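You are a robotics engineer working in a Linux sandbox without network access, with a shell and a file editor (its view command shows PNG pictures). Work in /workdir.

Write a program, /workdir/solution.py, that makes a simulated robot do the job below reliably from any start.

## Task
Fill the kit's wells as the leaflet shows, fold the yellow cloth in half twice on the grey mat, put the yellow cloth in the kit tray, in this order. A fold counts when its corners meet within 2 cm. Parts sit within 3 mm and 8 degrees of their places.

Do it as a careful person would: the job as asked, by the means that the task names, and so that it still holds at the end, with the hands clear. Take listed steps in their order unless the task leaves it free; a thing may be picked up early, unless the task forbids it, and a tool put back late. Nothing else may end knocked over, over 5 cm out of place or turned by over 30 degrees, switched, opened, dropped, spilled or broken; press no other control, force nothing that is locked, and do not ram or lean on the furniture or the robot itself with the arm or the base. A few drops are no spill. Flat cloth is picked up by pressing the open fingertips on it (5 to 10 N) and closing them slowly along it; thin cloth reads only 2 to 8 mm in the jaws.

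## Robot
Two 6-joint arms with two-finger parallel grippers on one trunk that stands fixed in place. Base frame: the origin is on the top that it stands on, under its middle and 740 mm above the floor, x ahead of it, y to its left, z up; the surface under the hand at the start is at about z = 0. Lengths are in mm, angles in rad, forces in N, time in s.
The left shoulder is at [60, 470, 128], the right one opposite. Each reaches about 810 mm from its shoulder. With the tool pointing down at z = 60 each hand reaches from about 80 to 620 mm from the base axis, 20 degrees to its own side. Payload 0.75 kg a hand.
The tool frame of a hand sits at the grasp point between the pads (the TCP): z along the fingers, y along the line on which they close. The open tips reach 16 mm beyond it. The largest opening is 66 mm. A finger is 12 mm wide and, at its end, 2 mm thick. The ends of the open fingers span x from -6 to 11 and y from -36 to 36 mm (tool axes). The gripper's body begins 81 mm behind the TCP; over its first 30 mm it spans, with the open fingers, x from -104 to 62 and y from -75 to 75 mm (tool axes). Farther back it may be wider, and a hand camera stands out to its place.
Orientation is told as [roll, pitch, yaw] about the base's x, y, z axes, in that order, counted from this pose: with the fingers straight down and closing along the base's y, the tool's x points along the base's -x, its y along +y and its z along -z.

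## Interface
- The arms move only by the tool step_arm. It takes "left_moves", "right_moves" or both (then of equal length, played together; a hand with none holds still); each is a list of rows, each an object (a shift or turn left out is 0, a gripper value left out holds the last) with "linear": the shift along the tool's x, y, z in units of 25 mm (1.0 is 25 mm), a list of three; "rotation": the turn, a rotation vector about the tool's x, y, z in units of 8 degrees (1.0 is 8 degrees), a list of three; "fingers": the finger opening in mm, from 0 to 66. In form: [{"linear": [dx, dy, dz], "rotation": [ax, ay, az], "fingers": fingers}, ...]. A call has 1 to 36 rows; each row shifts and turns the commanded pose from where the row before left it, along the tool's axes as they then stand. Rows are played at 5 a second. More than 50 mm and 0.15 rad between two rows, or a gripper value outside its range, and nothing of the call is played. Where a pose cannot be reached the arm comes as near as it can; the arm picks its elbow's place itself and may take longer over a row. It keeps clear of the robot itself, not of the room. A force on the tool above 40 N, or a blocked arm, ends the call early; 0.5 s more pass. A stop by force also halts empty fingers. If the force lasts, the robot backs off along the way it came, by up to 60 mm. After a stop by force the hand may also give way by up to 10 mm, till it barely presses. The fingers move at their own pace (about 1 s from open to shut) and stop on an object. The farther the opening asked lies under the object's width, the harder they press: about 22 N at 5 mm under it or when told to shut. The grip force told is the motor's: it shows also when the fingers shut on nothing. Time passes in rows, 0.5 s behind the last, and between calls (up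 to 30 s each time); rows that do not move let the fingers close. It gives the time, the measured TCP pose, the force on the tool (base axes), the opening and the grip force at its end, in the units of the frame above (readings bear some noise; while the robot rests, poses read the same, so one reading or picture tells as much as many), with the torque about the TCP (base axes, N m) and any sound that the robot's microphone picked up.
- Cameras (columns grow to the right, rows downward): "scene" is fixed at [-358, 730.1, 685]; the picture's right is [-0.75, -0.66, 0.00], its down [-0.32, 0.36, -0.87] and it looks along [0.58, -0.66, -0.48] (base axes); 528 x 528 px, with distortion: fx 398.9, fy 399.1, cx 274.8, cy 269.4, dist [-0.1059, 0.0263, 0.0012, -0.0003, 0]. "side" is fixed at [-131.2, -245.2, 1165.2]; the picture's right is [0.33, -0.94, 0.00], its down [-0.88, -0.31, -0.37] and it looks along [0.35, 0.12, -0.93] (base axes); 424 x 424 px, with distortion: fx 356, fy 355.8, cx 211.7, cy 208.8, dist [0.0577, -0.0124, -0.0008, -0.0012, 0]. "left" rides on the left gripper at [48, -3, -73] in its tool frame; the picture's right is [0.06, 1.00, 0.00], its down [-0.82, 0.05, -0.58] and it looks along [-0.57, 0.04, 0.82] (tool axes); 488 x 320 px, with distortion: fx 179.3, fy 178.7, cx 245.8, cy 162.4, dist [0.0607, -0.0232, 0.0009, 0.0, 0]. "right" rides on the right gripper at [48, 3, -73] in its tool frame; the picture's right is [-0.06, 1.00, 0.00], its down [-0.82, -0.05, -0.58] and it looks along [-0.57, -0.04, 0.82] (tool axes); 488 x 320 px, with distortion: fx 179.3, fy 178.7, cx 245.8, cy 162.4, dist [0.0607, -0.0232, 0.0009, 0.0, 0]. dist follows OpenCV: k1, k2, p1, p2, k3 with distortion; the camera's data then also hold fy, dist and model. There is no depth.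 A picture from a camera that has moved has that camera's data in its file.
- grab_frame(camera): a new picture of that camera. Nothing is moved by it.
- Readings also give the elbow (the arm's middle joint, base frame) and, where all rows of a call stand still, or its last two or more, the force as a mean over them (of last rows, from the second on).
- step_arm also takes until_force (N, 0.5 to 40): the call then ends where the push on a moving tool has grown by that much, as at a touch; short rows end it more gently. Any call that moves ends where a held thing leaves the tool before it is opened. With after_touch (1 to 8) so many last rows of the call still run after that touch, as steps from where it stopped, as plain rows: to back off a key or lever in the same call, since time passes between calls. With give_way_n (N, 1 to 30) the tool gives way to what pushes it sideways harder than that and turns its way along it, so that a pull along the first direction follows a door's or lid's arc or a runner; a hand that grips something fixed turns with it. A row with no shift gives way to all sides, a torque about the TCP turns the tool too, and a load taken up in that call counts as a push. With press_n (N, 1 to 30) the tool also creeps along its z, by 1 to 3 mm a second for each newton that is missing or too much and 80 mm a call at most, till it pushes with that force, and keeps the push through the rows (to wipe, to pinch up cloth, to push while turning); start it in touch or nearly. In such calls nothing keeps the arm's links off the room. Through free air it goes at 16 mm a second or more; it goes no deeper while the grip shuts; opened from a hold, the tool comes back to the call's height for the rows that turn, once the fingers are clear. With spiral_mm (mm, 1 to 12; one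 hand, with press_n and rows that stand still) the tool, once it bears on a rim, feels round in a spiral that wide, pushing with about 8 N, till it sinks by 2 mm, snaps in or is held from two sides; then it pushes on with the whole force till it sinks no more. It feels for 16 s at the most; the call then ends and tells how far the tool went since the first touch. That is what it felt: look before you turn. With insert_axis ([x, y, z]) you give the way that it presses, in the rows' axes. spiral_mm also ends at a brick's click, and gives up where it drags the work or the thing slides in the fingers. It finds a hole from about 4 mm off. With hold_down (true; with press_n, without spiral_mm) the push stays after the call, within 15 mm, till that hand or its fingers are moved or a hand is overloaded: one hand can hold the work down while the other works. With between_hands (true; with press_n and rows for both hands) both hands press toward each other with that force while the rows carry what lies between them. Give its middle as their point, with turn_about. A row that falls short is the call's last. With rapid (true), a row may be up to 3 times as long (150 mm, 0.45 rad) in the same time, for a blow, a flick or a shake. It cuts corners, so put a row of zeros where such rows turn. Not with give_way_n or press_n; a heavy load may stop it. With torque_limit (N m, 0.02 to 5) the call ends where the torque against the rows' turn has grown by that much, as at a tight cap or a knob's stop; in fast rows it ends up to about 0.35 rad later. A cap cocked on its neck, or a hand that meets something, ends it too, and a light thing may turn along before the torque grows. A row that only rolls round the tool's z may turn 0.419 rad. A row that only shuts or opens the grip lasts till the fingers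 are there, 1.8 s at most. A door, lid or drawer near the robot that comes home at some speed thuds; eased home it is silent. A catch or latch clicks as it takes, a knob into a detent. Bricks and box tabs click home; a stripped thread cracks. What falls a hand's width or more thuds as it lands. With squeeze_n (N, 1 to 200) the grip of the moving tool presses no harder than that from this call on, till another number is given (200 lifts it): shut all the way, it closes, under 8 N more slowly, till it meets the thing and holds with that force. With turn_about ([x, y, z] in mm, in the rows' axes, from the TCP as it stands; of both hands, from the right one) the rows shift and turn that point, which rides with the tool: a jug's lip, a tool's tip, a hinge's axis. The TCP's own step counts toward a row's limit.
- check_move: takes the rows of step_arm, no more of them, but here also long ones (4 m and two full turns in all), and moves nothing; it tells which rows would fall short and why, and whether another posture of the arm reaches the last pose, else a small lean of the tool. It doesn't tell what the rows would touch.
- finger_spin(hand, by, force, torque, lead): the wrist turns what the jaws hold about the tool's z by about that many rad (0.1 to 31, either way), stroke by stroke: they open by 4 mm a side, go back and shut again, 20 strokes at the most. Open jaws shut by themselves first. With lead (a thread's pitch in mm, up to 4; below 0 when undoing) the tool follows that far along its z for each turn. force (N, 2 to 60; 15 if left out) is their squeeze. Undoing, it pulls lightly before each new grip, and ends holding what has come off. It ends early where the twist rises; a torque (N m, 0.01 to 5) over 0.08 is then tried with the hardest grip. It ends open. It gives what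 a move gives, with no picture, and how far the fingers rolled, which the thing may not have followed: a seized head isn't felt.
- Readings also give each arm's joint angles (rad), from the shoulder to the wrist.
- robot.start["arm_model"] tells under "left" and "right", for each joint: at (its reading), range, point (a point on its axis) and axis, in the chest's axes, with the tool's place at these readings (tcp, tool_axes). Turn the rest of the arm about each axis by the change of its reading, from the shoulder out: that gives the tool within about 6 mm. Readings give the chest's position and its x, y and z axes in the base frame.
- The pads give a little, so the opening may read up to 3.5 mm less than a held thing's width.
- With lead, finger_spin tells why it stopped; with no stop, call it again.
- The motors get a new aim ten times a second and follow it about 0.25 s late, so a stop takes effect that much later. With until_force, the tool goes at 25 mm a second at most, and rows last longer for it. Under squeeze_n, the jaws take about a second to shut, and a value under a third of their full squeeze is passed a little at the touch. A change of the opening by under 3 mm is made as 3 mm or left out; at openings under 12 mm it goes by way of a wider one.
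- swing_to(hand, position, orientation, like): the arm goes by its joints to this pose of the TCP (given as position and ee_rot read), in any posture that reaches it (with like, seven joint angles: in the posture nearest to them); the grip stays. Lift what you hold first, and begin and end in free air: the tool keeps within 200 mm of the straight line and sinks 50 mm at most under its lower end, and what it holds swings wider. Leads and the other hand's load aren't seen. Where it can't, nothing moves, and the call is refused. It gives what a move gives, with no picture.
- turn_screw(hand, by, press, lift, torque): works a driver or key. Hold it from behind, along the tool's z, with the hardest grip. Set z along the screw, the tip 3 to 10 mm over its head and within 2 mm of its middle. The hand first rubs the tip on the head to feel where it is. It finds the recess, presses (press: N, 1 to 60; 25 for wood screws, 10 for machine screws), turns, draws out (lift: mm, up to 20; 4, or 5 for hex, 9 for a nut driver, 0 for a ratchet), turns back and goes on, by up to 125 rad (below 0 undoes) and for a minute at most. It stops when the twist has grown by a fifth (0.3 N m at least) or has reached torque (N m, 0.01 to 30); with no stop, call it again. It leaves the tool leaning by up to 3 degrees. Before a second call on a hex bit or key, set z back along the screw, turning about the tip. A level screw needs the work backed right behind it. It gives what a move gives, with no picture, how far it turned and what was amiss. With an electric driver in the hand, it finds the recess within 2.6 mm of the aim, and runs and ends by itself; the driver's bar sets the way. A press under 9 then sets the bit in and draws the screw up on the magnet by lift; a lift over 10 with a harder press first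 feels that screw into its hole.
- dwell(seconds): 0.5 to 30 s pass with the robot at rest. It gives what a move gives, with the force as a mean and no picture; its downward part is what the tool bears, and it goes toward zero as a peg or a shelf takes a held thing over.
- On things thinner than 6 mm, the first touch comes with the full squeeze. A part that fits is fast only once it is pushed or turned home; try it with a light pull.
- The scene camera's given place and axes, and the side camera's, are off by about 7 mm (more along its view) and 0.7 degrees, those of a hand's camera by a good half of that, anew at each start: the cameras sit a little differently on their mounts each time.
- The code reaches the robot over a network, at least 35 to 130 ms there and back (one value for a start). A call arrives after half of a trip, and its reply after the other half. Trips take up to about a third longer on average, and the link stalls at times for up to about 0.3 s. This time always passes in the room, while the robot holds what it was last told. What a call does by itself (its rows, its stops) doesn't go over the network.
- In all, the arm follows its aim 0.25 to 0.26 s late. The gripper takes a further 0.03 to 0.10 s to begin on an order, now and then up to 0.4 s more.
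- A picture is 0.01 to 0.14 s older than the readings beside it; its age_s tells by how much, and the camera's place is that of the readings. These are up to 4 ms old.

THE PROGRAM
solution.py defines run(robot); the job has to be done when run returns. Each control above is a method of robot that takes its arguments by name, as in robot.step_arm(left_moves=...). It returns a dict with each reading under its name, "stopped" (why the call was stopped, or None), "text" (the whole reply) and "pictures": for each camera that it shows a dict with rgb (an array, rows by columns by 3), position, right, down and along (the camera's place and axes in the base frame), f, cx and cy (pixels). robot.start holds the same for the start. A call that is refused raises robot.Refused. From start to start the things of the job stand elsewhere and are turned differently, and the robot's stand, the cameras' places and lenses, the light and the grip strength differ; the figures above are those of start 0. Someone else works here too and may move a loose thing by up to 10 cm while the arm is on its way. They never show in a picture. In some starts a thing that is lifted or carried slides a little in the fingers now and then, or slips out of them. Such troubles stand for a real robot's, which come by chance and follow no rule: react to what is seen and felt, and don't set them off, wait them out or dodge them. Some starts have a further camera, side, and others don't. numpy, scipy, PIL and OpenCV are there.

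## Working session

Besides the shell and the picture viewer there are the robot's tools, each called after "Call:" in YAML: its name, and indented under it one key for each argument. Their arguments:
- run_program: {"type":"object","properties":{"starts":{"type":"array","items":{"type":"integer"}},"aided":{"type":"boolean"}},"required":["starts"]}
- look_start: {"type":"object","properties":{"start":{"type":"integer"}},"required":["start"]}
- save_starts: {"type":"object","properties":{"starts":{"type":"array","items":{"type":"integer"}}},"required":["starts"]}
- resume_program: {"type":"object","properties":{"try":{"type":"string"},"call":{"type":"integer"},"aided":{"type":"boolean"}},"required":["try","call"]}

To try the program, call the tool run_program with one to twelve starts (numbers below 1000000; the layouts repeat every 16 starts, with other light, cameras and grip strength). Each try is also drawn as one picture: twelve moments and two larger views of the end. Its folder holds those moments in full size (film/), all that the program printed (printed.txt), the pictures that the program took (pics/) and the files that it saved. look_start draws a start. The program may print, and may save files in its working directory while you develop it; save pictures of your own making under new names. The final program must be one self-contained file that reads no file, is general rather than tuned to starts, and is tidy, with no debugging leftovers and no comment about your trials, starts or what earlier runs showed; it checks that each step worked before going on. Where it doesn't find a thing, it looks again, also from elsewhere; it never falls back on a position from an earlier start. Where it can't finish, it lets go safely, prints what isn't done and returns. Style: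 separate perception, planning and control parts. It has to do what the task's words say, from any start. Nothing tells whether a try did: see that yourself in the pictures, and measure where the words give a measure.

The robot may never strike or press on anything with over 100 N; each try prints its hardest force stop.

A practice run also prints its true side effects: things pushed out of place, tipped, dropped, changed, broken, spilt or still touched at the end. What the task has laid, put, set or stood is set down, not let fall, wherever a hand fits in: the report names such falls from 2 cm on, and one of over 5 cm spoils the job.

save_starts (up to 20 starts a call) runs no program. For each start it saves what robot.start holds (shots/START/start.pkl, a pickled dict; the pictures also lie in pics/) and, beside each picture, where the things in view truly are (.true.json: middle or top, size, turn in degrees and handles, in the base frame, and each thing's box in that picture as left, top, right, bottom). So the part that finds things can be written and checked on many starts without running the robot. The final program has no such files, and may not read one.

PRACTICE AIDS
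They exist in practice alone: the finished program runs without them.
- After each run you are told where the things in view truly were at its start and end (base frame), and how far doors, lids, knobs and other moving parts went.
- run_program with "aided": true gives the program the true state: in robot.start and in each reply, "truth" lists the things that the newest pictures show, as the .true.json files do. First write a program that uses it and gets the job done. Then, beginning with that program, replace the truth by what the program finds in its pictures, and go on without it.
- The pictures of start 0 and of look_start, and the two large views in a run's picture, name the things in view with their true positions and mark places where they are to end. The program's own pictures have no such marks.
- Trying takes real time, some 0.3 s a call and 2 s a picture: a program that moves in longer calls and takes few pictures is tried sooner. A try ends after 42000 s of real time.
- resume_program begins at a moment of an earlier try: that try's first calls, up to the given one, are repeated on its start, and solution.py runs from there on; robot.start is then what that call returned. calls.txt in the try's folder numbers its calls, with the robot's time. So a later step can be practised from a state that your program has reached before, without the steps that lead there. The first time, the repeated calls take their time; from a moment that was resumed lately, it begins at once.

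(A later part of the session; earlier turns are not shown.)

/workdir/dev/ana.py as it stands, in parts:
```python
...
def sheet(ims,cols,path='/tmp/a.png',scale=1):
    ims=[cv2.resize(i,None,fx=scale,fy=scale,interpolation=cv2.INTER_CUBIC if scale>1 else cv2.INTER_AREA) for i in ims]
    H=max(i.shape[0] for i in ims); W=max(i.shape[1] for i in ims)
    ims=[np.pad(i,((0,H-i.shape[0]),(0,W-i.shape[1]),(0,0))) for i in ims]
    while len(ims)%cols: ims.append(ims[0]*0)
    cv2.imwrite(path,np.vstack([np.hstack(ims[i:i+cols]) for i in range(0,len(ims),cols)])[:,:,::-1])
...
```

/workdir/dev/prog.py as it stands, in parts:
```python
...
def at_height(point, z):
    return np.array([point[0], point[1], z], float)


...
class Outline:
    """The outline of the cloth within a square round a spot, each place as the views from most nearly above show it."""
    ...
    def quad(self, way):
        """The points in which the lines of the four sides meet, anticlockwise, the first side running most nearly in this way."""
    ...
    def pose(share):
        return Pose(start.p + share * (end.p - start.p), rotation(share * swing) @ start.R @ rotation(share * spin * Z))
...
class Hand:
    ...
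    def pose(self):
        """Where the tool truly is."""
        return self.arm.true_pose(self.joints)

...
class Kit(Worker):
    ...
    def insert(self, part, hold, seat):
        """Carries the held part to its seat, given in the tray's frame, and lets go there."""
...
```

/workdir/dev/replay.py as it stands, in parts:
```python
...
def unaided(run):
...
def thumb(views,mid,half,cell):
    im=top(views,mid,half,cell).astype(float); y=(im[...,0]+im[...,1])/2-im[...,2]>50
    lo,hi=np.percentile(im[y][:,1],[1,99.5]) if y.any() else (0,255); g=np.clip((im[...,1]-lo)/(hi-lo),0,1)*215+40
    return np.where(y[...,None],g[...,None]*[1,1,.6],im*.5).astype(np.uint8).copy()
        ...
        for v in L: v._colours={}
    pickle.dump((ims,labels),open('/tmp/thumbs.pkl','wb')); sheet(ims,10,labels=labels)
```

```bash
cd /workdir; sed -i 's#sheet(ims,10,labels=labels)#sheet(ims,10,labels=labels); os.system(f"cp /tmp/s.png /tmp/s{sys.argv[1][-3:]}.png")#' dev/replay.py; grep -n "def sheet" -A14 dev/*.py | head -30; for n in 265 271 264 267; do echo $n; done | xargs -P2 -I{} sh -c 'python3 dev/replay.py 065_start{} > /tmp/r{}.txt 2>&1'; for n in 265 271 264 267; do echo == $n; cat /tmp/r$n.txt; done
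```

```text
dev/an.py:15:def sheet(ims,cols,path='/tmp/s.png',scale=1,labels=None):
dev/an.py-16-    ims=[np.clip(i,0,255).astype(np.uint8) for i in ims]
dev/an.py-17-    ims=[np.dstack([i]*3) if i.ndim==2 else i for i in ims]
dev/an.py-18-    if scale!=1: ims=[cv2.resize(i,None,fx=scale,fy=scale,interpolation=cv2.INTER_CUBIC if scale>1 else cv2.INTER_AREA) for i in ims]
dev/an.py-19-    h=max(i.shape[0] for i in ims); w=max(i.shape[1] for i in ims); rows=-(-len(ims)//cols)
dev/an.py-20-    S=np.zeros((rows*h,cols*w,3),np.uint8)
dev/an.py-21-    for k,i in enumerate(ims):
dev/an.py-22-        i=i.copy()
dev/an.py-23-        if labels: cv2.putText(i,str(labels[k]),(3,14),0,0.45,(255,0,255),1)
dev/an.py-24-        S[k//cols*h:k//cols*h+i.shape[0],k%cols*w:k%cols*w+i.shape[1]]=i
dev/an.py-25-    cv2.imwrite(path,S[...,::-1])
dev/an.py-26-def dots(im,px,col=(255,0,0),s=1,r=1):
dev/an.py-27-    for p in np.reshape(px,(-1,2)):
dev/an.py-28-        if abs(p).max()<5000: cv2.circle(im,tuple(int(round(v*16)) for v in ((p+.5)*s-.5)),int(r*16),col,-1,cv2.LINE_AA,4)
dev/an.py-29-def big(v,s): return cv2.resize(np.clip(v.rgb,0,255).astype(np.uint8),None,fx=s,fy=s,interpolation=cv2.INTER_CUBIC)
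--
dev/ana.py:7:def sheet(ims,cols,path='/tmp/a.png',scale=1):
dev/ana.py-8-    ims=[cv2.resize(i,None,fx=scale,fy=scale,interpolation=cv2.INTER_CUBIC if scale>1 else cv2.INTER_AREA) for i in ims]
dev/ana.py-9-    H=max(i.shape[0] for i in ims); W=max(i.shape[1] for i in ims)
dev/ana.py-10-    ims=[np.pad(i,((0,H-i.shape[0]),(0,W-i.shape[1]),(0,0))) for i in ims]
dev/ana.py-11-    while len(ims)%cols: ims.append(ims[0]*0)
dev/ana.py-12-    cv2.imwrite(path,np.vstack([np.hstack(ims[i:i+cols]) for i in range(0,len(ims),cols)])[:,:,::-1])
dev/ana.py-13-def camof(p):
dev/ana.py-14-    R=np.array([p['right'],p['down'],p['along']],float).T; u,_,v=np.linalg.svd(R)
dev/ana.py-15-    return np.array(p['position'],float),u@v
dev/ana.py-16-def Kof(p): return np.array([[p['f'],0,p['cx']],[0,p['fy'],p['cy']],[0,0,1.]])
dev/ana.py-17-def proj(p,X,pose=None):
dev/ana.py-18-    c,R=pose or camof(p); Y=(np.asarray(X,float)-c)@R
dev/ana.py-19-    x=Y[...,0]/Y[...,2]; y=Y[...,1]/Y[...,2]; k1,k2,p1,p2,k3=p['dist']; r=x*x+y*y
dev/ana.py-20-    g=1+k1*r+k2*r*r+k3*r**3
== 265
0 [124 170s] l 4 [212 110] 23 [110 161 166 178] 19.6 60.3 []
1 [140 192s] l 4 [286 207] 71 [150 283 286 317] 19.8 15.9 []
2 [156 214s] l 4 [208 100] 81 [223 250 304 311] 19.1 24.9 []
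3 [186 273s] l 4 [272 144] 77 [205 271 293 297] 12.0 5.4 []
4 [202 296s] l 4 [225 137] 84 [217 292 299 312] 18.8 11.8 []
5 [218 318s] l 4 [269 134] 84 [214 288 306 311] 18.2 14.7 []
6 [234 339s] l 4 [217 120] 89 [240 290 293 311] 14.3 20.1 []
7 [263 394s] l 4 [202 203] 86 [262 265 294 294] 1.2 15.2 []
8 [279 415s] l 4 [249 201] 94 [291 292 294 294] 0.5 15.7 []
9 [295 436s] l 4 [189 203] 95 [289 295 296 296] 0.8 14.8 []
10 [311 458s] l 4 [248 140] 96 [293 294 295 295] 0.4 13.3 []
11 [327 478s] l 4 [262 176] 94 [287 293 294 296] 2.6 14.4 []
12 [343 499s] l 4 [233 130] 95 [292 293 294 296] 0.9 13.7 []
13 [359 519s] l 4 [251 162] 95 [293 293 294 295] 0.9 13.8 []
14 [386 568s] l 4 [197 204] 86 [262 267 292 295] 1.8 14.2 []
15 [402 589s] l 4 [244 202] 94 [290 291 292 297] 2.0 14.6 []
16 [418 612s] l 4 [184 202] 95 [288 294 294 297] 1.7 13.6 []
17 [448 668s] l 4 [203 112] 49 [147 147 294 303] 2.4 4.2 [1]
18 [479 727s] l 4 [198  87] 25 [148 148 150 153] 2.2 3.2 [2]
19 [506 762s] r 4 [  88 -218] 24 [147 148 148 149] 0.4 2.3 [2]
== 271
0 [120 170s] l 4 [184  95] 24 [151 151 154 164] 13.9 48.4 []
1 [136 192s] l 4 [269 181] 66 [120 286 303 309] 23.6 10.6 []
2 [152 216s] l 4 [207 115] 75 [228 261 262 295] 13.4 18.6 []
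3 [180 280s] l 4 [265 148] 78 [211 269 294 295] 10.0 6.1 []
4 [196 302s] l 4 [222 143] 88 [243 293 294 300] 11.1 5.8 []
5 [212 324s] l 4 [281 144] 87 [236 290 299 303] 12.1 8.3 []
6 [228 346s] l 4 [230 130] 92 [266 291 293 308] 8.5 13.0 []
7 [244 367s] l 4 [253 106] 93 [269 292 298 301] 5.4 10.0 []
8 [261 388s] l 4 [219  75] 96 [292 294 295 296] 0.5 15.7 []
9 [277 409s] l 4 [277 179] 96 [293 293 295 296] 0.6 16.3 []
10 [293 435s] l 4 [263 164] 96 [292 295 295 296] 0.4 16.3 []
11 [320 489s] l 4 [194 203] 93 [283 288 295 297] 1.0 14.4 []
12 [336 511s] l 4 [252 200] 95 [291 293 294 295] 0.5 14.9 []
13 [352 533s] l 4 [194 207] 95 [293 294 294 295] 0.5 14.4 []
14 [368 561s] l 4 [258 126] 96 [292 293 294 297] 0.4 12.7 []
15 [394 613s] l 4 [203 113] 49 [145 148 294 303] 2.2 4.3 [1]
16 [425 671s] l 4 [198  97] 25 [145 150 152 153] 3.1 4.2 [2]
17 [454 708s] r 4 [  92 -220] 24 [148 148 149 151] 0.7 2.7 [2]
== 264
0 [126 167s] l 4 [189  71] 23 [ 65 178 181 209] 25.0 55.4 []
1 [142 189s] l 4 [261 188] 54 [ 77 206 301 332] 41.5 63.7 []
2 [158 211s] l 4 [184 105] 70 [200 260 298 304] 30.3 14.6 []
3 [174 230s] l 4 [233 184] 79 [193 282 313 321] 26.4 13.8 []
4 [203 291s] l 4 [188 204] 85 [259 262 287 297] 2.2 23.1 []
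5 [219 313s] l 4 [226 198] 91 [273 289 292 293] 4.5 6.6 []
6 [235 331s] l 4 [204 216] 90 [273 274 294 295] 1.2 11.8 []
7 [251 353s] l 4 [239 155] 95 [289 292 293 294] 1.4 7.0 [0]
8 [284 412s] l 4 [240 183] 44 [164 169 188 296] 24.6 23.9 []
9 [320 479s] l 4 [186 183] 69 [225 259 262 293] 14.0 39.6 []
10 [336 501s] l 4 [236 124] 79 [246 261 277 294] 12.4 28.2 []
11 [352 520s] l 4 [205 171] 79 [260 262 271 286] 11.4 26.1 []
12 [368 549s] l 4 [236 134] 83 [264 266 287 288] 11.1 22.3 []
13 [384 571s] l 4 [214  98] 94 [283 291 295 296] 2.5 10.1 []
14 [410 623s] l 4 [196 188] 86 [258 267 295 295] 1.2 15.7 []
15 [440 676s] l 4 [219 162] 85 [245 274 294 297] 5.5 9.4 []
16 [456 698s] l 4 [166 194] 86 [265 273 287 292] 2.1 15.6 []
17 [472 720s] l 4 [217 189] 87 [266 272 292 293] 0.7 7.9 []
18 [488 740s] l 4 [161 196] 90 [275 279 291 294] 1.2 3.6 []
19 [504 762s] l 4 [215 143] 87 [264 268 294 295] 1.8 10.1 []
20 [520 782s] l 4 [247 205] 86 [256 271 296 296] 2.5 10.0 []
21 [550 837s] l 4 [185 184] 81 [243 247 296 296] 0.7 16.0 []
22 [566 858s] l 4 [218 180] 85 [247 270 292 294] 5.1 8.2 []
23 [582 879s] l 4 [164 188] 87 [248 288 293 295] 7.5 11.2 []
24 [598 901s] l 4 [214 185] 88 [267 269 292 293] 0.6 9.3 []
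25 [614 922s] l 4 [245 138] 87 [264 267 294 296] 1.1 3.4 []
26 [641 976s] l 4 [182 188] 81 [245 246 295 297] 0.7 18.7 []
27 [657 998s] l 4 [232 212] 85 [253 274 291 294] 5.6 8.5 []
28 [673 1018s] l 4 [175 196] 87 [249 288 294 294] 7.9 11.3 []
29 [689 1040s] l 4 [212 199] 89 [270 275 292 293] 1.2 8.2 []
30 [716 1095s] l 4 [175 197] 81 [243 249 295 297] 0.8 16.8 []
31 [732 1116s] l 4 [224 190] 85 [248 275 292 294] 5.6 8.4 []
32 [748 1137s] l 4 [166 199] 87 [253 286 292 294] 7.1 10.9 []
33 [764 1159s] l 4 [221 197] 88 [268 270 293 293] 0.5 8.6 []
34 [780 1180s] l 4 [253 136] 87 [266 267 295 296] 0.8 12.0 []
35 [810 1234s] l 4 [179 191] 82 [246 250 296 296] 0.5 14.9 []
36 [826 1255s] l 4 [231 216] 86 [256 274 291 293] 4.9 9.1 []
37 [842 1276s] l 4 [172 201] 88 [256 287 291 294] 6.8 10.9 []
38 [858 1298s] l 4 [211 203] 88 [271 272 293 293] 0.4 7.6 []
39 [886 1353s] l 4 [176 200] 81 [245 247 294 297] 1.4 17.5 []
40 [902 1374s] l 4 [224 193] 85 [248 274 291 294] 5.9 8.0 []
41 [918 1394s] l 4 [168 202] 86 [249 286 293 293] 6.7 10.5 []
42 [934 1416s] l 4 [219 198] 88 [268 269 292 293] 0.5 8.8 []
43 [961 1473s] l 4 [244 166] 77 [234 235 290 297] 1.5 12.3 []
44 [977 1495s] l 4 [200 164] 88 [267 271 293 294] 1.1 6.4 []
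45 [993 1516s] l 4 [154 191] 89 [267 284 291 292] 3.9 5.8 []
46 [1009 1538s] l 4 [206 183] 87 [266 267 292 294] 1.1 13.6 []
47 [1025 1560s] l 4 [237 139] 86 [263 267 294 296] 2.3 4.8 []
48 [1054 1615s] l 4 [180 183] 82 [245 250 294 298] 0.9 16.0 []
49 [1070 1636s] l 4 [231 207] 85 [245 275 291 293] 5.3 16.1 []
50 [1086 1657s] l 4 [176 195] 87 [252 287 294 295] 7.8 10.4 []
51 [1102 1678s] l 4 [213 197] 88 [270 270 293 294] 0.3 12.2 []
52 [1118 1700s] l 4 [249 140] 86 [262 263 294 297] 1.1 6.4 []
53 [1146 1754s] l 4 [185 188] 82 [245 249 294 298] 0.8 17.3 []
54 [1162 1775s] l 4 [217 182] 84 [244 271 293 295] 4.8 14.6 []
55 [1178 1796s] l 4 [161 189] 87 [250 287 294 295] 7.8 9.7 []
56 [1194 1818s] l 4 [212 186] 87 [266 267 293 294] 0.9 14.5 []
57 [1210 1839s] l 4 [247 127] 86 [260 267 294 297] 2.5 4.4 []
58 [1237 1892s] l 4 [177 183] 82 [246 250 295 298] 1.0 15.1 []
59 [1253 1914s] l 4 [222 178] 84 [242 276 291 294] 6.3 14.2 []
60 [1269 1934s] l 4 [169 184] 87 [250 286 293 295] 7.4 10.2 []
== 267
0 [114 159s] l 4 [170  42] 21 [ 76 148 157 193] 33.0 38.9 []
1 [130 182s] l 4 [284 198] 65 [196 221 304 308] 23.3 18.5 []
2 [146 203s] l 4 [228 101] 89 [265 275 298 302] 14.5 15.1 []
3 [172 255s] l 4 [251 163] 93 [283 287 290 293] 0.7 8.9 []
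4 [188 276s] l 4 [194 178] 94 [286 290 294 296] 2.0 4.7 [0]
5 [215 328s] l 4 [201 120] 48 [146 147 293 299] 2.2 5.0 [1]
6 [250 394s] l 4 [201 102] 25 [147 152 153 157] 4.2 9.2 []
7 [284 453s] l 4 [265 345] 41 [154 165 212 316] 38.6 13.0 []
8 [300 473s] l 4 [236 154] 45 [138 151 275 311] 13.1 21.2 []
9 [335 553s] l 4 [191 204] 89 [272 286 289 295] 4.8 19.4 []
10 [351 574s] l 4 [245 199] 94 [285 292 293 295] 1.1 8.1 []
11 [367 595s] l 4 [187 206] 94 [288 291 292 297] 1.8 8.1 [0]
12 [395 648s] l 4 [203 119] 49 [148 148 294 300] 1.3 4.0 [1]
13 [427 707s] l 4 [200  99] 25 [145 150 154 156] 3.2 6.9 []
14 [451 735s] l 4 [199 100] 25 [147 147 153 154] 3.6 8.0 []
15 [473 763s] l 4 [200 101] 25 [146 147 153 155] 4.0 8.3 []
16 [500 802s] r 4 [ 105 -221] 24 [142 144 148 155] 5.6 8.2 []
17 [522 841s] l 4 [174  26] 37 [122 157 235 324] 46.8 14.9 []
18 [547 893s] l 4 [175  25] 37 [111 156 242 321] 45.0 12.9 []
19 [576 956s] l 4 [193 209] 79 [240 270 276 279] 7.8 30.1 []
20 [592 978s] l 4 [240 198] 93 [284 287 292 293] 1.8 7.5 []
21 [608 999s] l 4 [183 192] 93 [285 287 292 294] 1.9 6.2 []
22 [624 1020s] l 4 [244 190] 93 [286 287 293 295] 1.7 6.7 [0]
23 [650 1071s] l 4 [204 115] 48 [145 148 291 295] 1.7 5.5 [1]
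24 [681 1132s] l 4 [200 100] 24 [147 148 152 153] 3.7 8.5 []
25 [708 1187s] l 4 [257 335] 40 [141 149 241 282] 13.8 12.2 []
26 [724 1208s] l 4 [242 164] 48 [140 148 295 310] 5.0 13.2 []
27 [748 1252s] l 4 [244 161] 47 [143 146 287 311] 6.7 11.6 []
28 [781 1321s] l 4 [130 212] 44 [ 93 220 234 318] 37.3 18.4 []
29 [797 1350s] l 4 [276  51] 52 [112 240 243 319] 46.1 22.3 []
30 [813 1371s] l 4 [201 173] 72 [185 296 300 304] 39.3 16.6 []
31 [843 1424s] l 4 [194 186] 80 [241 256 290 291] 4.2 17.1 []
32 [859 1446s] l 4 [237 179] 88 [242 288 289 298] 6.0 17.9 []
33 [875 1467s] l 4 [182 191] 91 [272 286 289 302] 7.0 10.4 []
34 [891 1489s] l 4 [238 180] 92 [282 287 290 298] 2.8 16.7 []
35 [907 1510s] l 4 [279 126] 93 [282 293 293 294] 2.0 8.0 []
36 [923 1530s] l 4 [245 174] 94 [287 292 294 295] 2.2 6.2 [0]
37 [950 1581s] l 4 [204 116] 48 [147 148 294 298] 1.2 3.5 [1]
38 [982 1643s] l 4 [199 101] 25 [147 149 150 152] 3.3 4.1 [2]
39 [1011 1680s] r 4 [  94 -221] 24 [147 149 149 149] 0.8 3.2 [2]
```

View /workdir/runs/065_start269/film.png

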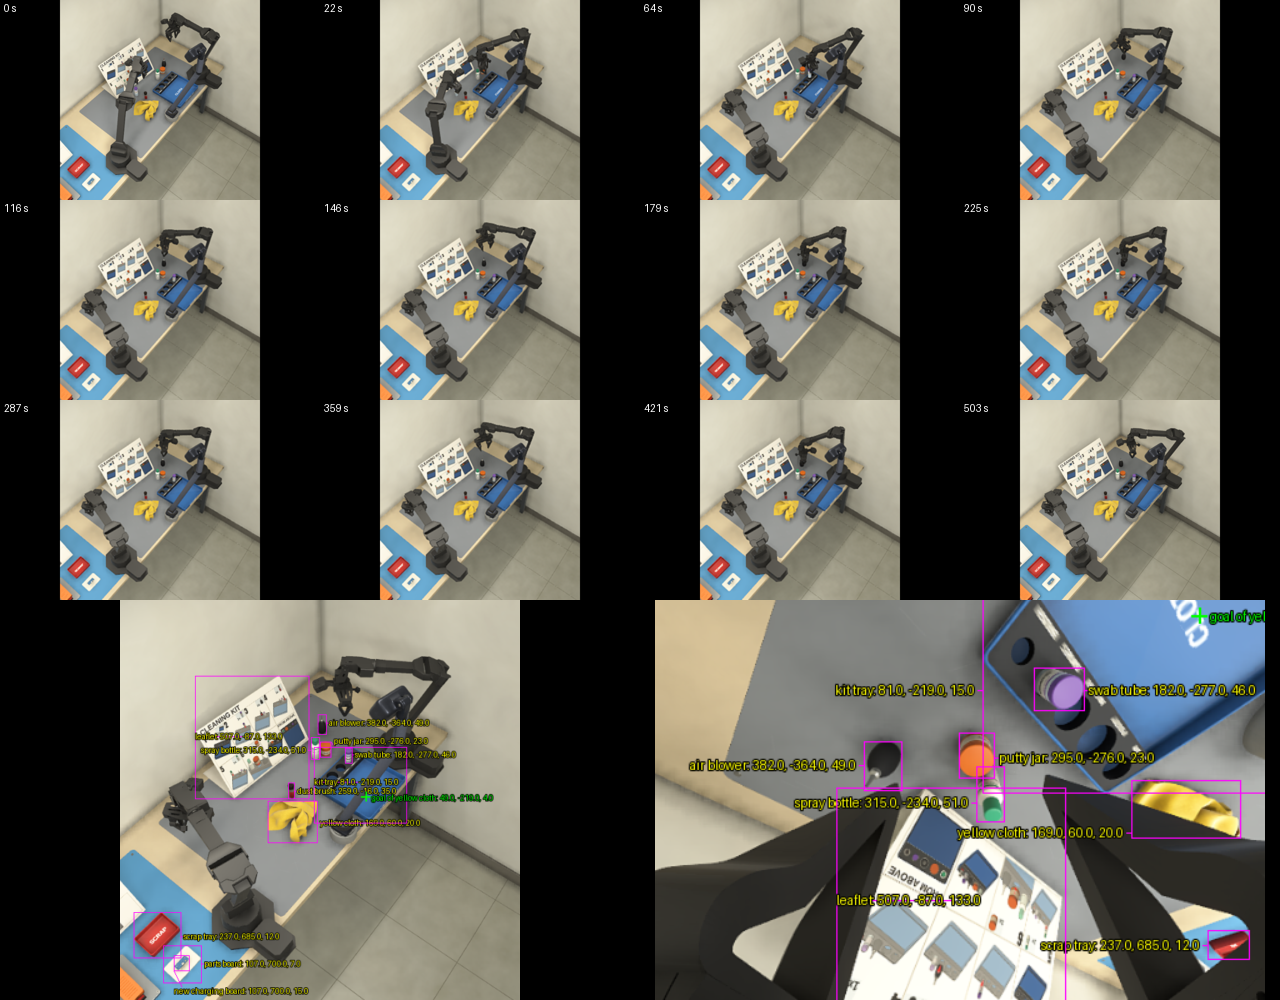

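```bash
cd /workdir; cat src/8[0-3]*.py; ls src
```

```text
# ======================================================================================
# The job: getting to know the table
# ======================================================================================

# Poses from which the hands look the table over, high above all on it: x, y, z, yaw and pitch in degrees.
SURVEY = [{"left": (270, 300, 300, -30, 10), "right": (230, -270, 300, 0, 15)},
          {"left": (340, 330, 240, 10, 20), "right": (330, -400, 250, -10, 20)},
          {"left": (290, 260, 190, -50, -10), "right": (330, -330, 200, 55, 10)},
          {"left": (240, 230, 260, -90, 5), "right": (230, -290, 165, 90, 5)},
          {"left": (250, 240, 170, -150, 10), "right": (250, -170, 165, 115, 15)},
          {"left": (290, 200, 190, -115, -15), "right": (270, -100, 230, 60, 10)},
          {"left": (280, 70, 170, -95, -10), "right": (230, -230, 165, 30, 15)},
          {"left": (170, 70, 200, -60, -5), "right": (190, -300, 190, -15, -15)}]


def look_over(driver, rise):
    """Takes both hands through the survey's poses, raised by rise; gives their views and sets their cameras' mounts by them."""
    for name, arm in driver.arms.items():
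        arm.errors = np.zeros_like(arm.errors)
        driver.synchronise(name)
    driver.move({name: Pose(at_height(hand.pose.p - 30 * X, max(hand.pose.p[2], 280)), hand.pose.R) for name, hand in driver.hands.items()},
                gaps=dict.fromkeys(driver.hands, FULL_GAP))
    views, mounts = [], {name: [] for name in driver.hands}
    for stop in SURVEY:
        driver.move({name: tool_pose(spot[:3] + rise * Z, spot[3] * DEG, spot[4] * DEG) for name, spot in stop.items()}, rest=1)
        for name in stop:
            views.append(driver.look(name))
            mounts[name].append(driver.hands[name].read.inverse() * views[-1].read_pose)
    for name, arm in driver.arms.items():
        arm.mount = Pose(np.mean([m.p for m in mounts[name]], 0), Rotation.from_matrix([m.R for m in mounts[name]]).mean().as_matrix())
    for view in views:
        arm = driver.arms[view.hand]
        view.joints = arm.read_joints(view.read_pose * arm.mount.inverse())
    return views


def survey(driver):
    """Finds the things on the table and calibrates the arms on them; gives the scene and a rough outline of the cloth."""
    for rise in (0, 25, 50):
        views = look_over(driver, rise)
        scene = calibrate(driver.arms, views)
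        if scene:
            found = {part: search_part(views, part, scene) for part in PARTS}
            LOG("parts", [pose and pose.p for pose in found.values()])
            scene.parts = {part: pose for part, pose in found.items() if pose}
            return scene, Outline(views, scene, scene.mat.p, 500, 4)
    raise Unfinished("the mat and the tray can't be made out")


# ======================================================================================
# The job: filling the wells
# ======================================================================================

class Kit(Worker):
    """Puts the parts into their wells with the right hand."""

    def __init__(self, driver, scene):
        super().__init__(driver, scene, "right")

    def fill(self):
        self.driver.move({"left": PARKS["left"]})
        for part in PARTS:
            if part not in self.scene.parts:
                self.find(part, [])
        for part in PARTS:
            self.put_in(part)
            self.scene.seated.append(part)
        self.travel(PARKS["right"], FULL_GAP)

    def put_in(self, part):
        """Takes a part into its well; if it is lost on the way it is looked for, and stood up if it has fallen."""
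        for _ in range(10):
            seating = plan_seating(self.hand.arm, self.scene, part)
            transfer = seating or plan_righting(self.hand.arm, self.scene, part)
            hold = transfer and self.pick(transfer)
            if not transfer:
                self.roll(plan_rolling(self.hand.arm, self.scene, part))
            elif not hold:
                self.scene.missed.append(transfer.origin * transfer.grip)
            elif not seating:
                self.set_down(transfer.part, hold, transfer.goal)
            elif self.seat(seating, hold):
                return
            moved = transfer.part if transfer else part
            self.find(moved, [at_height(self.scene.parts.pop(moved).p, 0)])
            if self.scene.is_seated(part):
                return
        raise Unfinished(f"the {part.name} doesn't go into its well")

    def seat(self, seating, hold):
        """Inserts the held part, or else puts it back if it is still in the fingers; tells whether it is in its well."""
        part, origin = seating.part, self.scene.parts[seating.part]
        try:
            self.insert(part, hold, self.scene.tray.inverse() * seating.goal)
        except Hindered as reason:
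            LOG("HINDERED", part.name, reason, self.hand.gap)
            if self.hand.holds:
                self.set_down(part, hold, origin)
            return False
        return True

    def roll(self, stroke):
        above = stroke[0].shifted(14 * Z)
        LOG("roll", stroke[0](TIP), stroke[1](TIP), stroke[0].R[:, 2] * 100)
        if not (self.travel(above, 0) or self.move(above, speed=50)):
            self.driver.settle({"right": above}, tolerance=1.2, upright=1)
            self.move(stroke, speed=35)

    def find(self, part, likely):
        """Looks for a part at the likely spots, then all over the table with less asked of its fit, and from close by if it has fallen."""
        self.load = np.zeros((0, 3))
        self.move(Pose(at_height(self.hand.goal.p, max(self.hand.goal.p[2], 140)), self.hand.goal.R), speed=120)
        views = []
        for spots, least in [(likely, 0.38)] * len(likely) + [(SEARCH_SPOTS[:2], 0.33), (SEARCH_SPOTS[2:], 0.28)]:
            views += self.look_round(spots)
            pose = search_lost_part(views, part, self.scene, least)
            if pose and pose.leans:
                views += self.look_round([at_height(pose(part.mark_middle), 0)], close=True)
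                pose = search_lost_part(views, part, self.scene, least)
            LOG("again", part.name, pose and (pose.p, round(pose.tilt / DEG), round(bearing(pose.R[:, 2]) / DEG)))
            if pose:
                self.scene.parts[part] = pose
                return self.check_tray()
        raise Unfinished(f"the {part.name} isn't found anywhere")

    def check_tray(self):
        """Looks whether the tray is where it was, and else finds it anew."""
        self.travel(PARKS["right"], FULL_GAP)
        views, known = [self.driver.look("right")], self.scene.tray
        tray = fit_tray([without_parts(views[0], self.scene)], known)
        if tray and norm(tray.p - known.p) < 4:
            return
        self.driver.swing(self.scene, "left", PARKS["left"], FULL_GAP)
        for spots in ([known.p], SEARCH_SPOTS[:3], SEARCH_SPOTS[3:]):
            views += self.look_round(spots)
            guess = find_tray(views)
            tray = fit_tray(sorted(views, key=lambda view: norm(view.pose.p - guess.p))[:3], guess, spread=15)
            if tray:
                self.scene.set_tray(tray)
                return self.travel(PARKS["right"], FULL_GAP)
        raise Unfinished("the tray can't be found")

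    def aim_at(self, part, grip):
        """Looks at the part, and gives the tool's pose for a grip on it where it is now; None if it is gone."""
        known = self.scene.parts[part]
        pose = fit_resting_part([self.driver.look("right")], part, known) or (known if known.leans else None)
        if pose is None:
            return None
        LOG("aim", part.name, pose.p - known.p, rotation_vector(pose.R @ known.R.T) / DEG)
        self.scene.parts[part] = pose
        return pose * grip

    def pick(self, transfer):
        """Grasps a part; gives its pose in the tool frame, or None."""
        part = transfer.part
        self.scene.parts[part] = transfer.origin
        self.travel((transfer.origin * transfer.grip).shifted((part.height - part.grip_height + 20) * Z), transfer.gap)
        grasp = self.aim_at(part, transfer.grip)
        if grasp is None:
            return None
        self.driver.settle({"right": grasp.shifted((self.hand.goal.p[2] - grasp.p[2]) * Z)}, tolerance=2.5)
        if self.move(grasp, speed=70):
            return None
        grasp = self.aim_at(part, transfer.grip)
        if grasp is None:
            return None
        self.driver.settle({"right": grasp}, tolerance=1.1)
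        hold = self.hand.pose.inverse() * self.scene.parts[part]
        self.driver.grip({"right": 0})
        LOG("gripped", self.hand.gap, hold(part.grip_height * Z))
        if abs(self.hand.gap + 3 - 2 * part.radius_at(part.grip_height)) > 9:
            self.driver.grip({"right": transfer.gap})
            return None
        return hold.shifted(-hold(part.grip_height * Z)[1] * Y)

    def set_down(self, part, hold, place):
        """Sets the held part down in a place, feeling for the table since it may have slid in the fingers."""
        grasp, slide = place * hold.inverse(), (part.height - part.grip_height) * Z
        self.load = hold(np.r_[part.hull, part.hull - slide])
        self.move(self.hand.goal.shifted(40 * Z), speed=60)
        for _ in range(2):
            if self.hand.holds and not self.travel(grasp.shifted(slide), without=[part]):
                break
        for _ in range(2):
            if self.hand.holds:
                self.move(grasp.shifted(-2 * Z), speed=22, until_force=6)
        self.scene.parts[part] = self.hand.pose * hold
        self.driver.grip({"right": open_gap(part)})

    def insert(self, part, hold, seat):
        """Carries the held part to its seat, given in the tray's frame, and lets go there."""
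        scene, hand = self.scene, self.hand
        above = seat.shifted((FOAM_TOP + 13 - TRAY_FLOOR) * Z)
        lookout = above.shifted(-66 * X * (part.mark == "black"))
        self.load = hold(part.rings(np.linspace(0, part.height, 6)))
        route = lowest_route(hand.arm, scene, hand.goal.shifted(8 * Z), scene.tray * above * hold.inverse(),
                             np.r_[hand_points(hand.gap), self.load], 10, [part])
        stopped = self.move(route[0], speed=60) or self.move(route[1:] + [scene.tray * lookout * hold.inverse()], speed=130)
        for _ in range(4):
            scene.parts[part] = hand.pose * hold
            if stopped not in (None, OUT_OF_REACH) or not hand.holds:
                raise Hindered("the part has slipped or met something")
            hold = self.line_up(part, hold, above)
            self.lower(scene.tray * seat * hold.inverse())
            foot = (scene.tray * seat).inverse()((hand.pose * hold).p)
            LOG("down", foot, hand.force, hand.gap)
            if foot[2] < 11:
                return self.release(part, scene.tray * seat)
            stopped = self.move([scene.tray * pose * hold.inverse() for pose in (above, lookout)], speed=40)
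        raise Hindered("the part jams")

    def line_up(self, part, hold, above):
        """Measures the held part and the tray, and sets the part's foot over its well; gives how it is held."""
        view = self.driver.look("right")
        seen = fit_held_part(view, part, self.hand.pose, hold)
        if seen is None:
            raise Hindered("the part isn't seen in the fingers")
        LOG("held", seen.p - hold.p, rotation_vector(seen.R @ hold.R.T) / DEG, self.hand.gap)
        self.scene.parts[part] = self.hand.pose * seen
        tray = fit_tray([without_parts(view, self.scene)], self.scene.tray)
        if tray is None:
            raise Hindered("the tray isn't where it was")
        self.scene.set_tray(tray)
        goal = tray * above * seen.inverse()
        if norm(goal.p - self.hand.pose.p) > 4:
            self.move(goal, speed=70)
        self.driver.settle({"right": goal}, seen.p, 1.2, 2)
        LOG("lined", self.hand.pose(seen.p) - goal(seen.p))
        return seen

    def lower(self, seated):
        """Lowers the held part into its well, in steps that are each aimed anew till it is at the rim."""
        rim = FOAM_TOP - TRAY_FLOOR
        for height in (rim + 8, rim + 4):
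            self.hand.accept()
            self.move(seated.shifted(height * Z), speed=20)
        self.hand.accept()
        self.move([seated.shifted((rim + 1) * Z), seated.shifted(-6 * Z)], speed=22, until_force=5)

    def release(self, part, seat):
        """Lets go of a part in its well, and looks whether it stands there, from above or else from the side."""
        self.driver.grip({"right": release_gap(part)})
        self.load = np.zeros((0, 3))
        self.scene.parts[part] = seat
        self.move(self.hand.goal.shifted((part.height - part.grip_height + 22) * Z), speed=100)
        if not is_seen_at([self.driver.look("right")], part, seat):
            self.travel(well_lookout(self.scene.tray, part), FULL_GAP)
            if not is_seen_at([self.driver.look("right")], part, seat):
                raise Hindered("the part isn't seen in its well")
10_geometry.py
20_parts.py
30_views.py
35_scene.py
40_find_parts.py
45_find_cloth.py
50_paths.py
55_cloth_plans.py
60_control.py
65_grips.py
80_job.py
82_kit.py
84_cloth.py
```

View /tmp/s265.png

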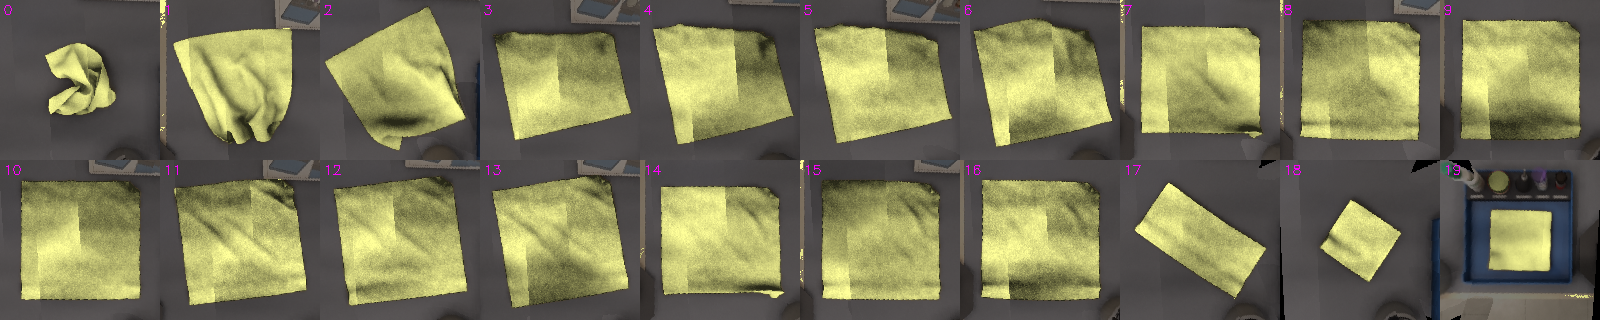

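View /tmp/s271.png

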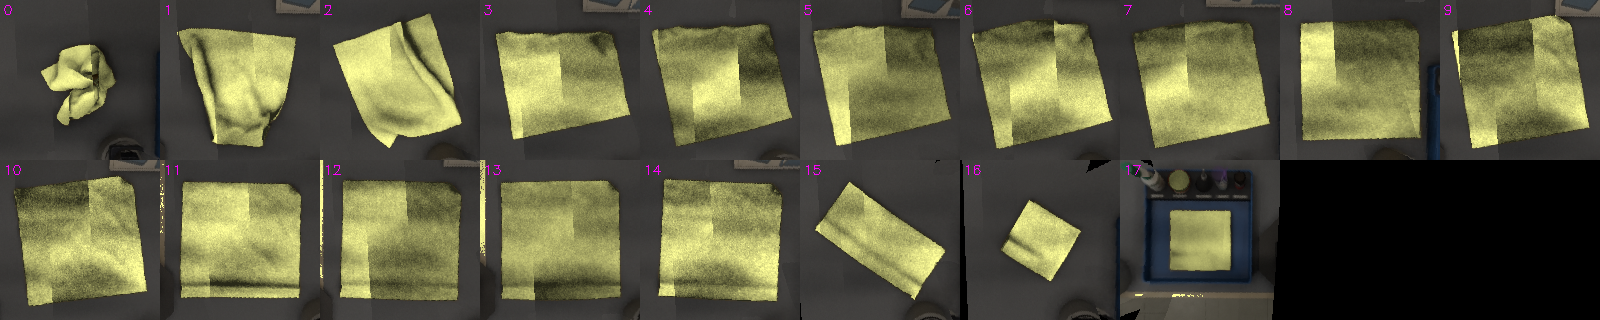

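View /tmp/s264.png

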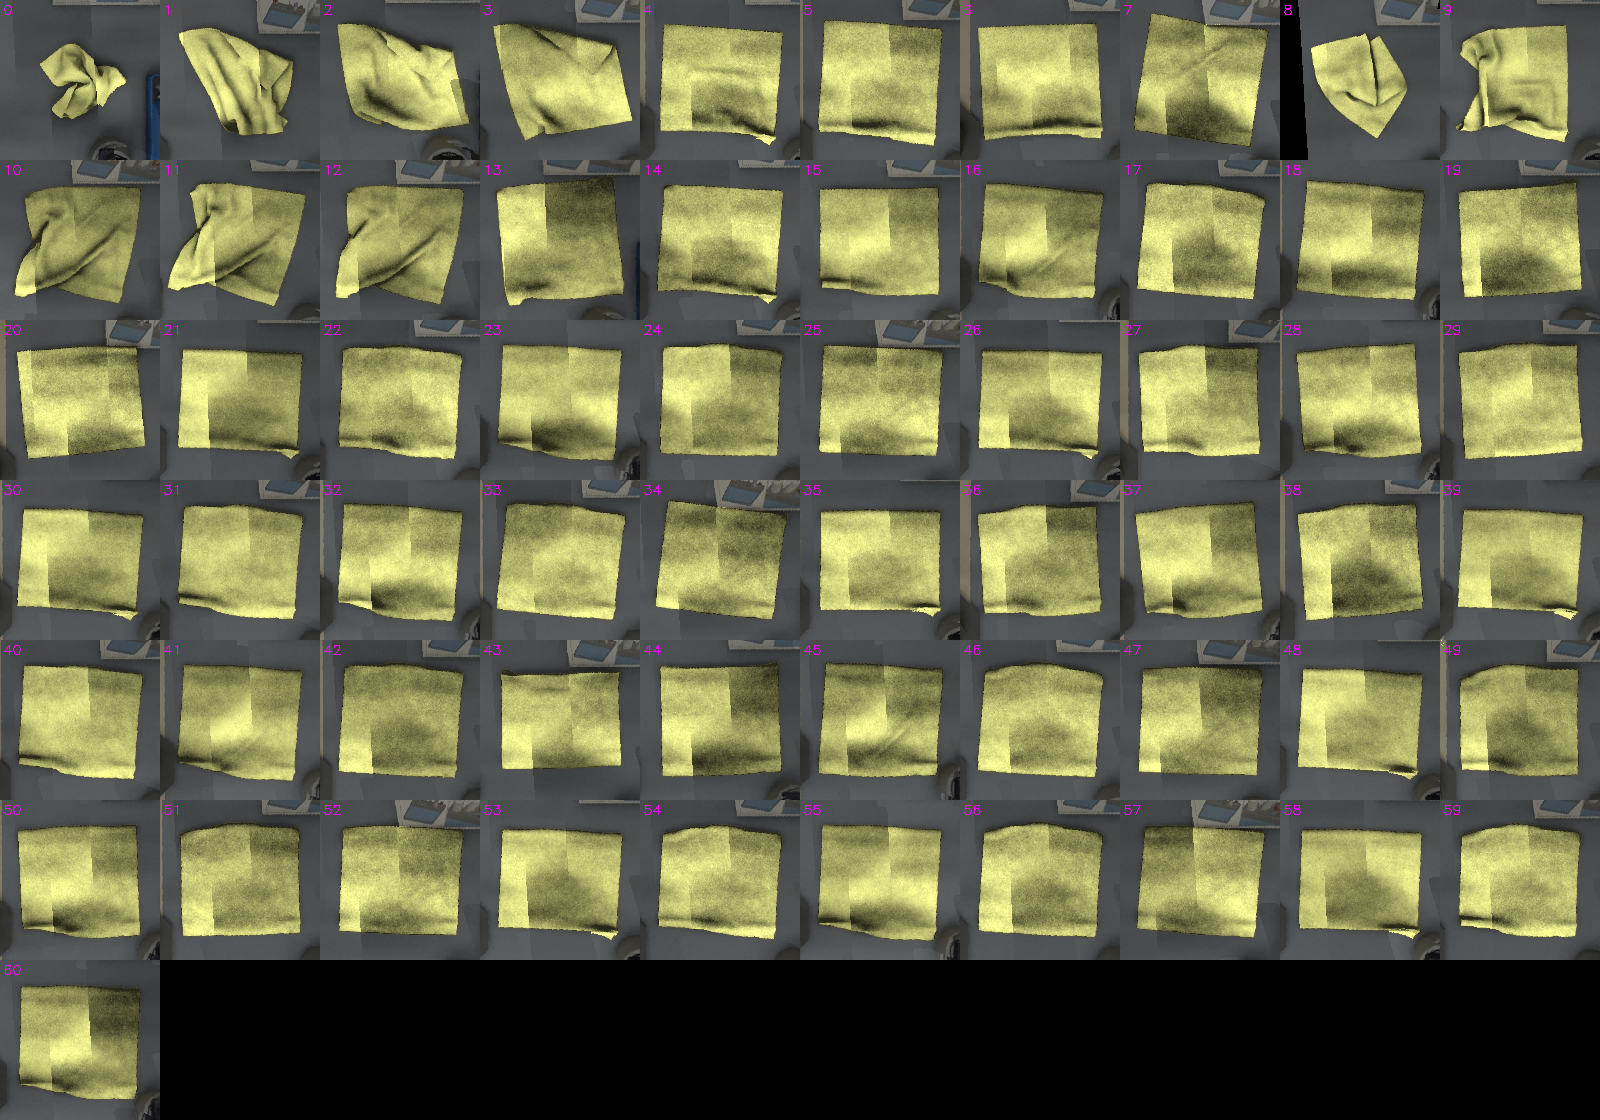

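```bash
cd /workdir; sed -n 20,125p runs/065_start269/calls.txt | cut -c1-110; ls runs/065_start269/pics | grep png | tr '\n' ' ' | cut -c1-900; grep -n "def fit_tray" -A48 src/*.py | cut -d- -f3- ; grep -n "def without_parts" -A14 src/*.py | cut -d- -f3-
```

```text
20 19.8 s grab_frame
21 19.9 s grab_frame
22 21.9 s step_arm
23 22.0 s grab_frame
24 22.1 s grab_frame
25 24.7 s step_arm
26 24.8 s grab_frame
27 24.9 s grab_frame
28 52.5 s step_arm
29 56.5 s step_arm
30 56.6 s grab_frame
31 58.2 s step_arm
32 58.3 s grab_frame
33 59.6 s step_arm
34 60.4 s step_arm
35 63.6 s step_arm
36 63.7 s grab_frame
37 64.7 s step_arm
38 65.6 s step_arm
39 66.8 s step_arm
40 67.6 s step_arm
41 70.1 s step_arm
42 71.1 s step_arm
43 72.5 s step_arm
44 72.5 s grab_frame
45 74.8 s step_arm
46 74.9 s grab_frame
47 77.0 s step_arm
48 77.0 s grab_frame
49 78.8 s step_arm
50 81.2 s step_arm
51 84.7 s step_arm
52 86.3 s step_arm
53 87.7 s step_arm
54 89.9 s step_arm
55 94.9 s step_arm
56 96.3 s step_arm
57 97.7 s step_arm
58 99.1 s step_arm
59 99.9 s step_arm
60 103.6 s step_arm
61 103.7 s grab_frame
62 106.7 s step_arm
63 106.8 s grab_frame
64 107.8 s step_arm
65 109.2 s step_arm
66 109.2 s grab_frame
67 116.0 s step_arm
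68 116.0 s grab_frame
69 117.3 s step_arm
70 119.5 s step_arm
71 119.5 s grab_frame
72 120.8 s step_arm
73 122.4 s step_arm
74 125.8 s step_arm
75 125.9 s grab_frame
76 127.8 s step_arm
77 129.2 s step_arm
78 131.6 s step_arm
79 137.2 s step_arm
80 137.9 s step_arm
81 139.3 s step_arm
82 140.9 s step_arm
83 141.8 s step_arm
84 146.0 s step_arm
85 146.1 s grab_frame
86 149.1 s step_arm
87 149.2 s grab_frame
88 150.2 s step_arm
89 151.6 s step_arm
90 151.7 s grab_frame
91 158.3 s step_arm
92 158.4 s grab_frame
93 160.7 s step_arm
94 160.7 s grab_frame
95 161.6 s step_arm
96 162.8 s step_arm
97 164.4 s step_arm
98 167.6 s step_arm
99 167.7 s grab_frame
100 169.5 s step_arm
101 170.9 s step_arm
102 173.3 s step_arm
103 179.4 s step_arm
104 180.4 s step_arm
105 181.4 s step_arm
106 183.0 s step_arm
107 183.8 s step_arm
108 188.0 s step_arm
109 188.1 s grab_frame
110 191.1 s step_arm
111 191.2 s grab_frame
112 192.2 s step_arm
113 193.8 s step_arm
114 193.9 s grab_frame
115 200.6 s step_arm
116 200.7 s grab_frame
117 201.9 s step_arm
118 204.1 s step_arm
119 204.2 s grab_frame
120 205.1 s step_arm
121 206.2 s step_arm
122 207.9 s step_arm
123 211.3 s step_arm
124 211.3 s grab_frame
125 213.2 s step_arm
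000_left.png 000_right.png 000_scene.png 000_side.png 006_left.png 007_right.png 009_left.png 010_right.png 013_left.png 014_right.png 016_left.png 017_right.png 020_left.png 021_right.png 023_left.png 024_right.png 027_left.png 028_right.png 030_left.png 031_right.png 035_right.png 038_right.png 043_right.png 052_right.png 054_right.png 057_right.png 074_right.png 076_right.png 080_right.png 083_right.png 086_right.png 091_right.png 104_right.png 106_right.png 109_right.png 112_right.png 114_right.png 120_right.png 131_right.png 134_right.png 137_right.png 139_right.png 143_right.png 148_right.png 160_right.png 162_right.png 166_right.png 168_right.png 171_right.png 178_right.png 189_right.png 191_right.png 194_right.png 197_right.png 199_right.png 204_right.png 215_right.png 218_right.png 221_right.png 223_right.png 225_right.png 232_right.png 243_right.png 245_right.png 248_right.png 
src/35_scene.py:207:def fit_tray(views, tray, spread=3):
    """The tray's pose as close views show it, or None if it isn't about where it was."""
    pose, agreeing = track(views, sight_tray, on_table(tray), spread * np.array([1, 1, 1 / 300]), (6, 3, 2))
    LOG("tray fit", agreeing, pose.p - tray.p)
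    return pose if agreeing >= 15 * len(views) ** 2 else None
src/40_find_parts.py:111:def without_parts(view, scene):
    """Marks the parts as hiding what lies behind them in a view, and gives the view."""
    for part, pose in scene.parts.items():
        view.hide(pose(part.hull))
    return view


def search_part(views, part, scene):
    """Looks for a standing part all over the table and in the tray's bay; None if it isn't found."""
    heights = [z for z in np.arange(part.height - 1, 8, -6) if part.colour_at(z) == part.mark][:5]
    template = [(part.mark, np.r_[np.outer(heights, Z), part.rings(heights[:1], 4, -0.5 * part.radius_at(heights[0]))]),
                ("not " + part.mark, part.rings(heights[-1:], 6, 16))]
    places = grid(np.arange(20, 640, 6), np.arange(-620, 400, 6), [0])
    places = places[room_for(scene, places[:, None] + 6 * Z, without=PARTS) > 5]
    scores = likeness_on_table(views, template, places)
```

```bash
cd /workdir; cat > /tmp/a.py <<'E'
import sys; sys.path.insert(0,'/workdir/dev')
from replay import *
d='/workdir/runs/065_start269/pics/'
names='035 038 043 052 054 057 074 076 080 083 086 091'.split()
sheet([cv2.imread(d+n+'_right.png')[...,::-1] for n in names],3,path='/tmp/a.png',labels=names)
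ims=[];labels=[]
for run,ks in (('065_start265',(2,3,6,7,8,9,10,13,16)),('065_start271',(2,3,5,6,7,8,9,12,14))):
    arms,sc,views,looks=unaided(run)
    for k in ks:
        L=looks[k]; o=Outline(L,sc,at_height(np.mean([v.pose.p for v in L],0),0),400,2); c=o.quad(X)[1]
        if k==2: ims.append(thumb(L,at_height(o.centre,1),200,2.5))
        else: ims.append(thumb(L,at_height(c+[-25,25,0],1),48,.6))
        labels.append(run[-3:]+' '+str(k))
        for v in L: v._colours={}
sheet(ims,9,path='/tmp/b.png',labels=labels)
E
python3 /tmp/a.py
```

```text
(no output)
```

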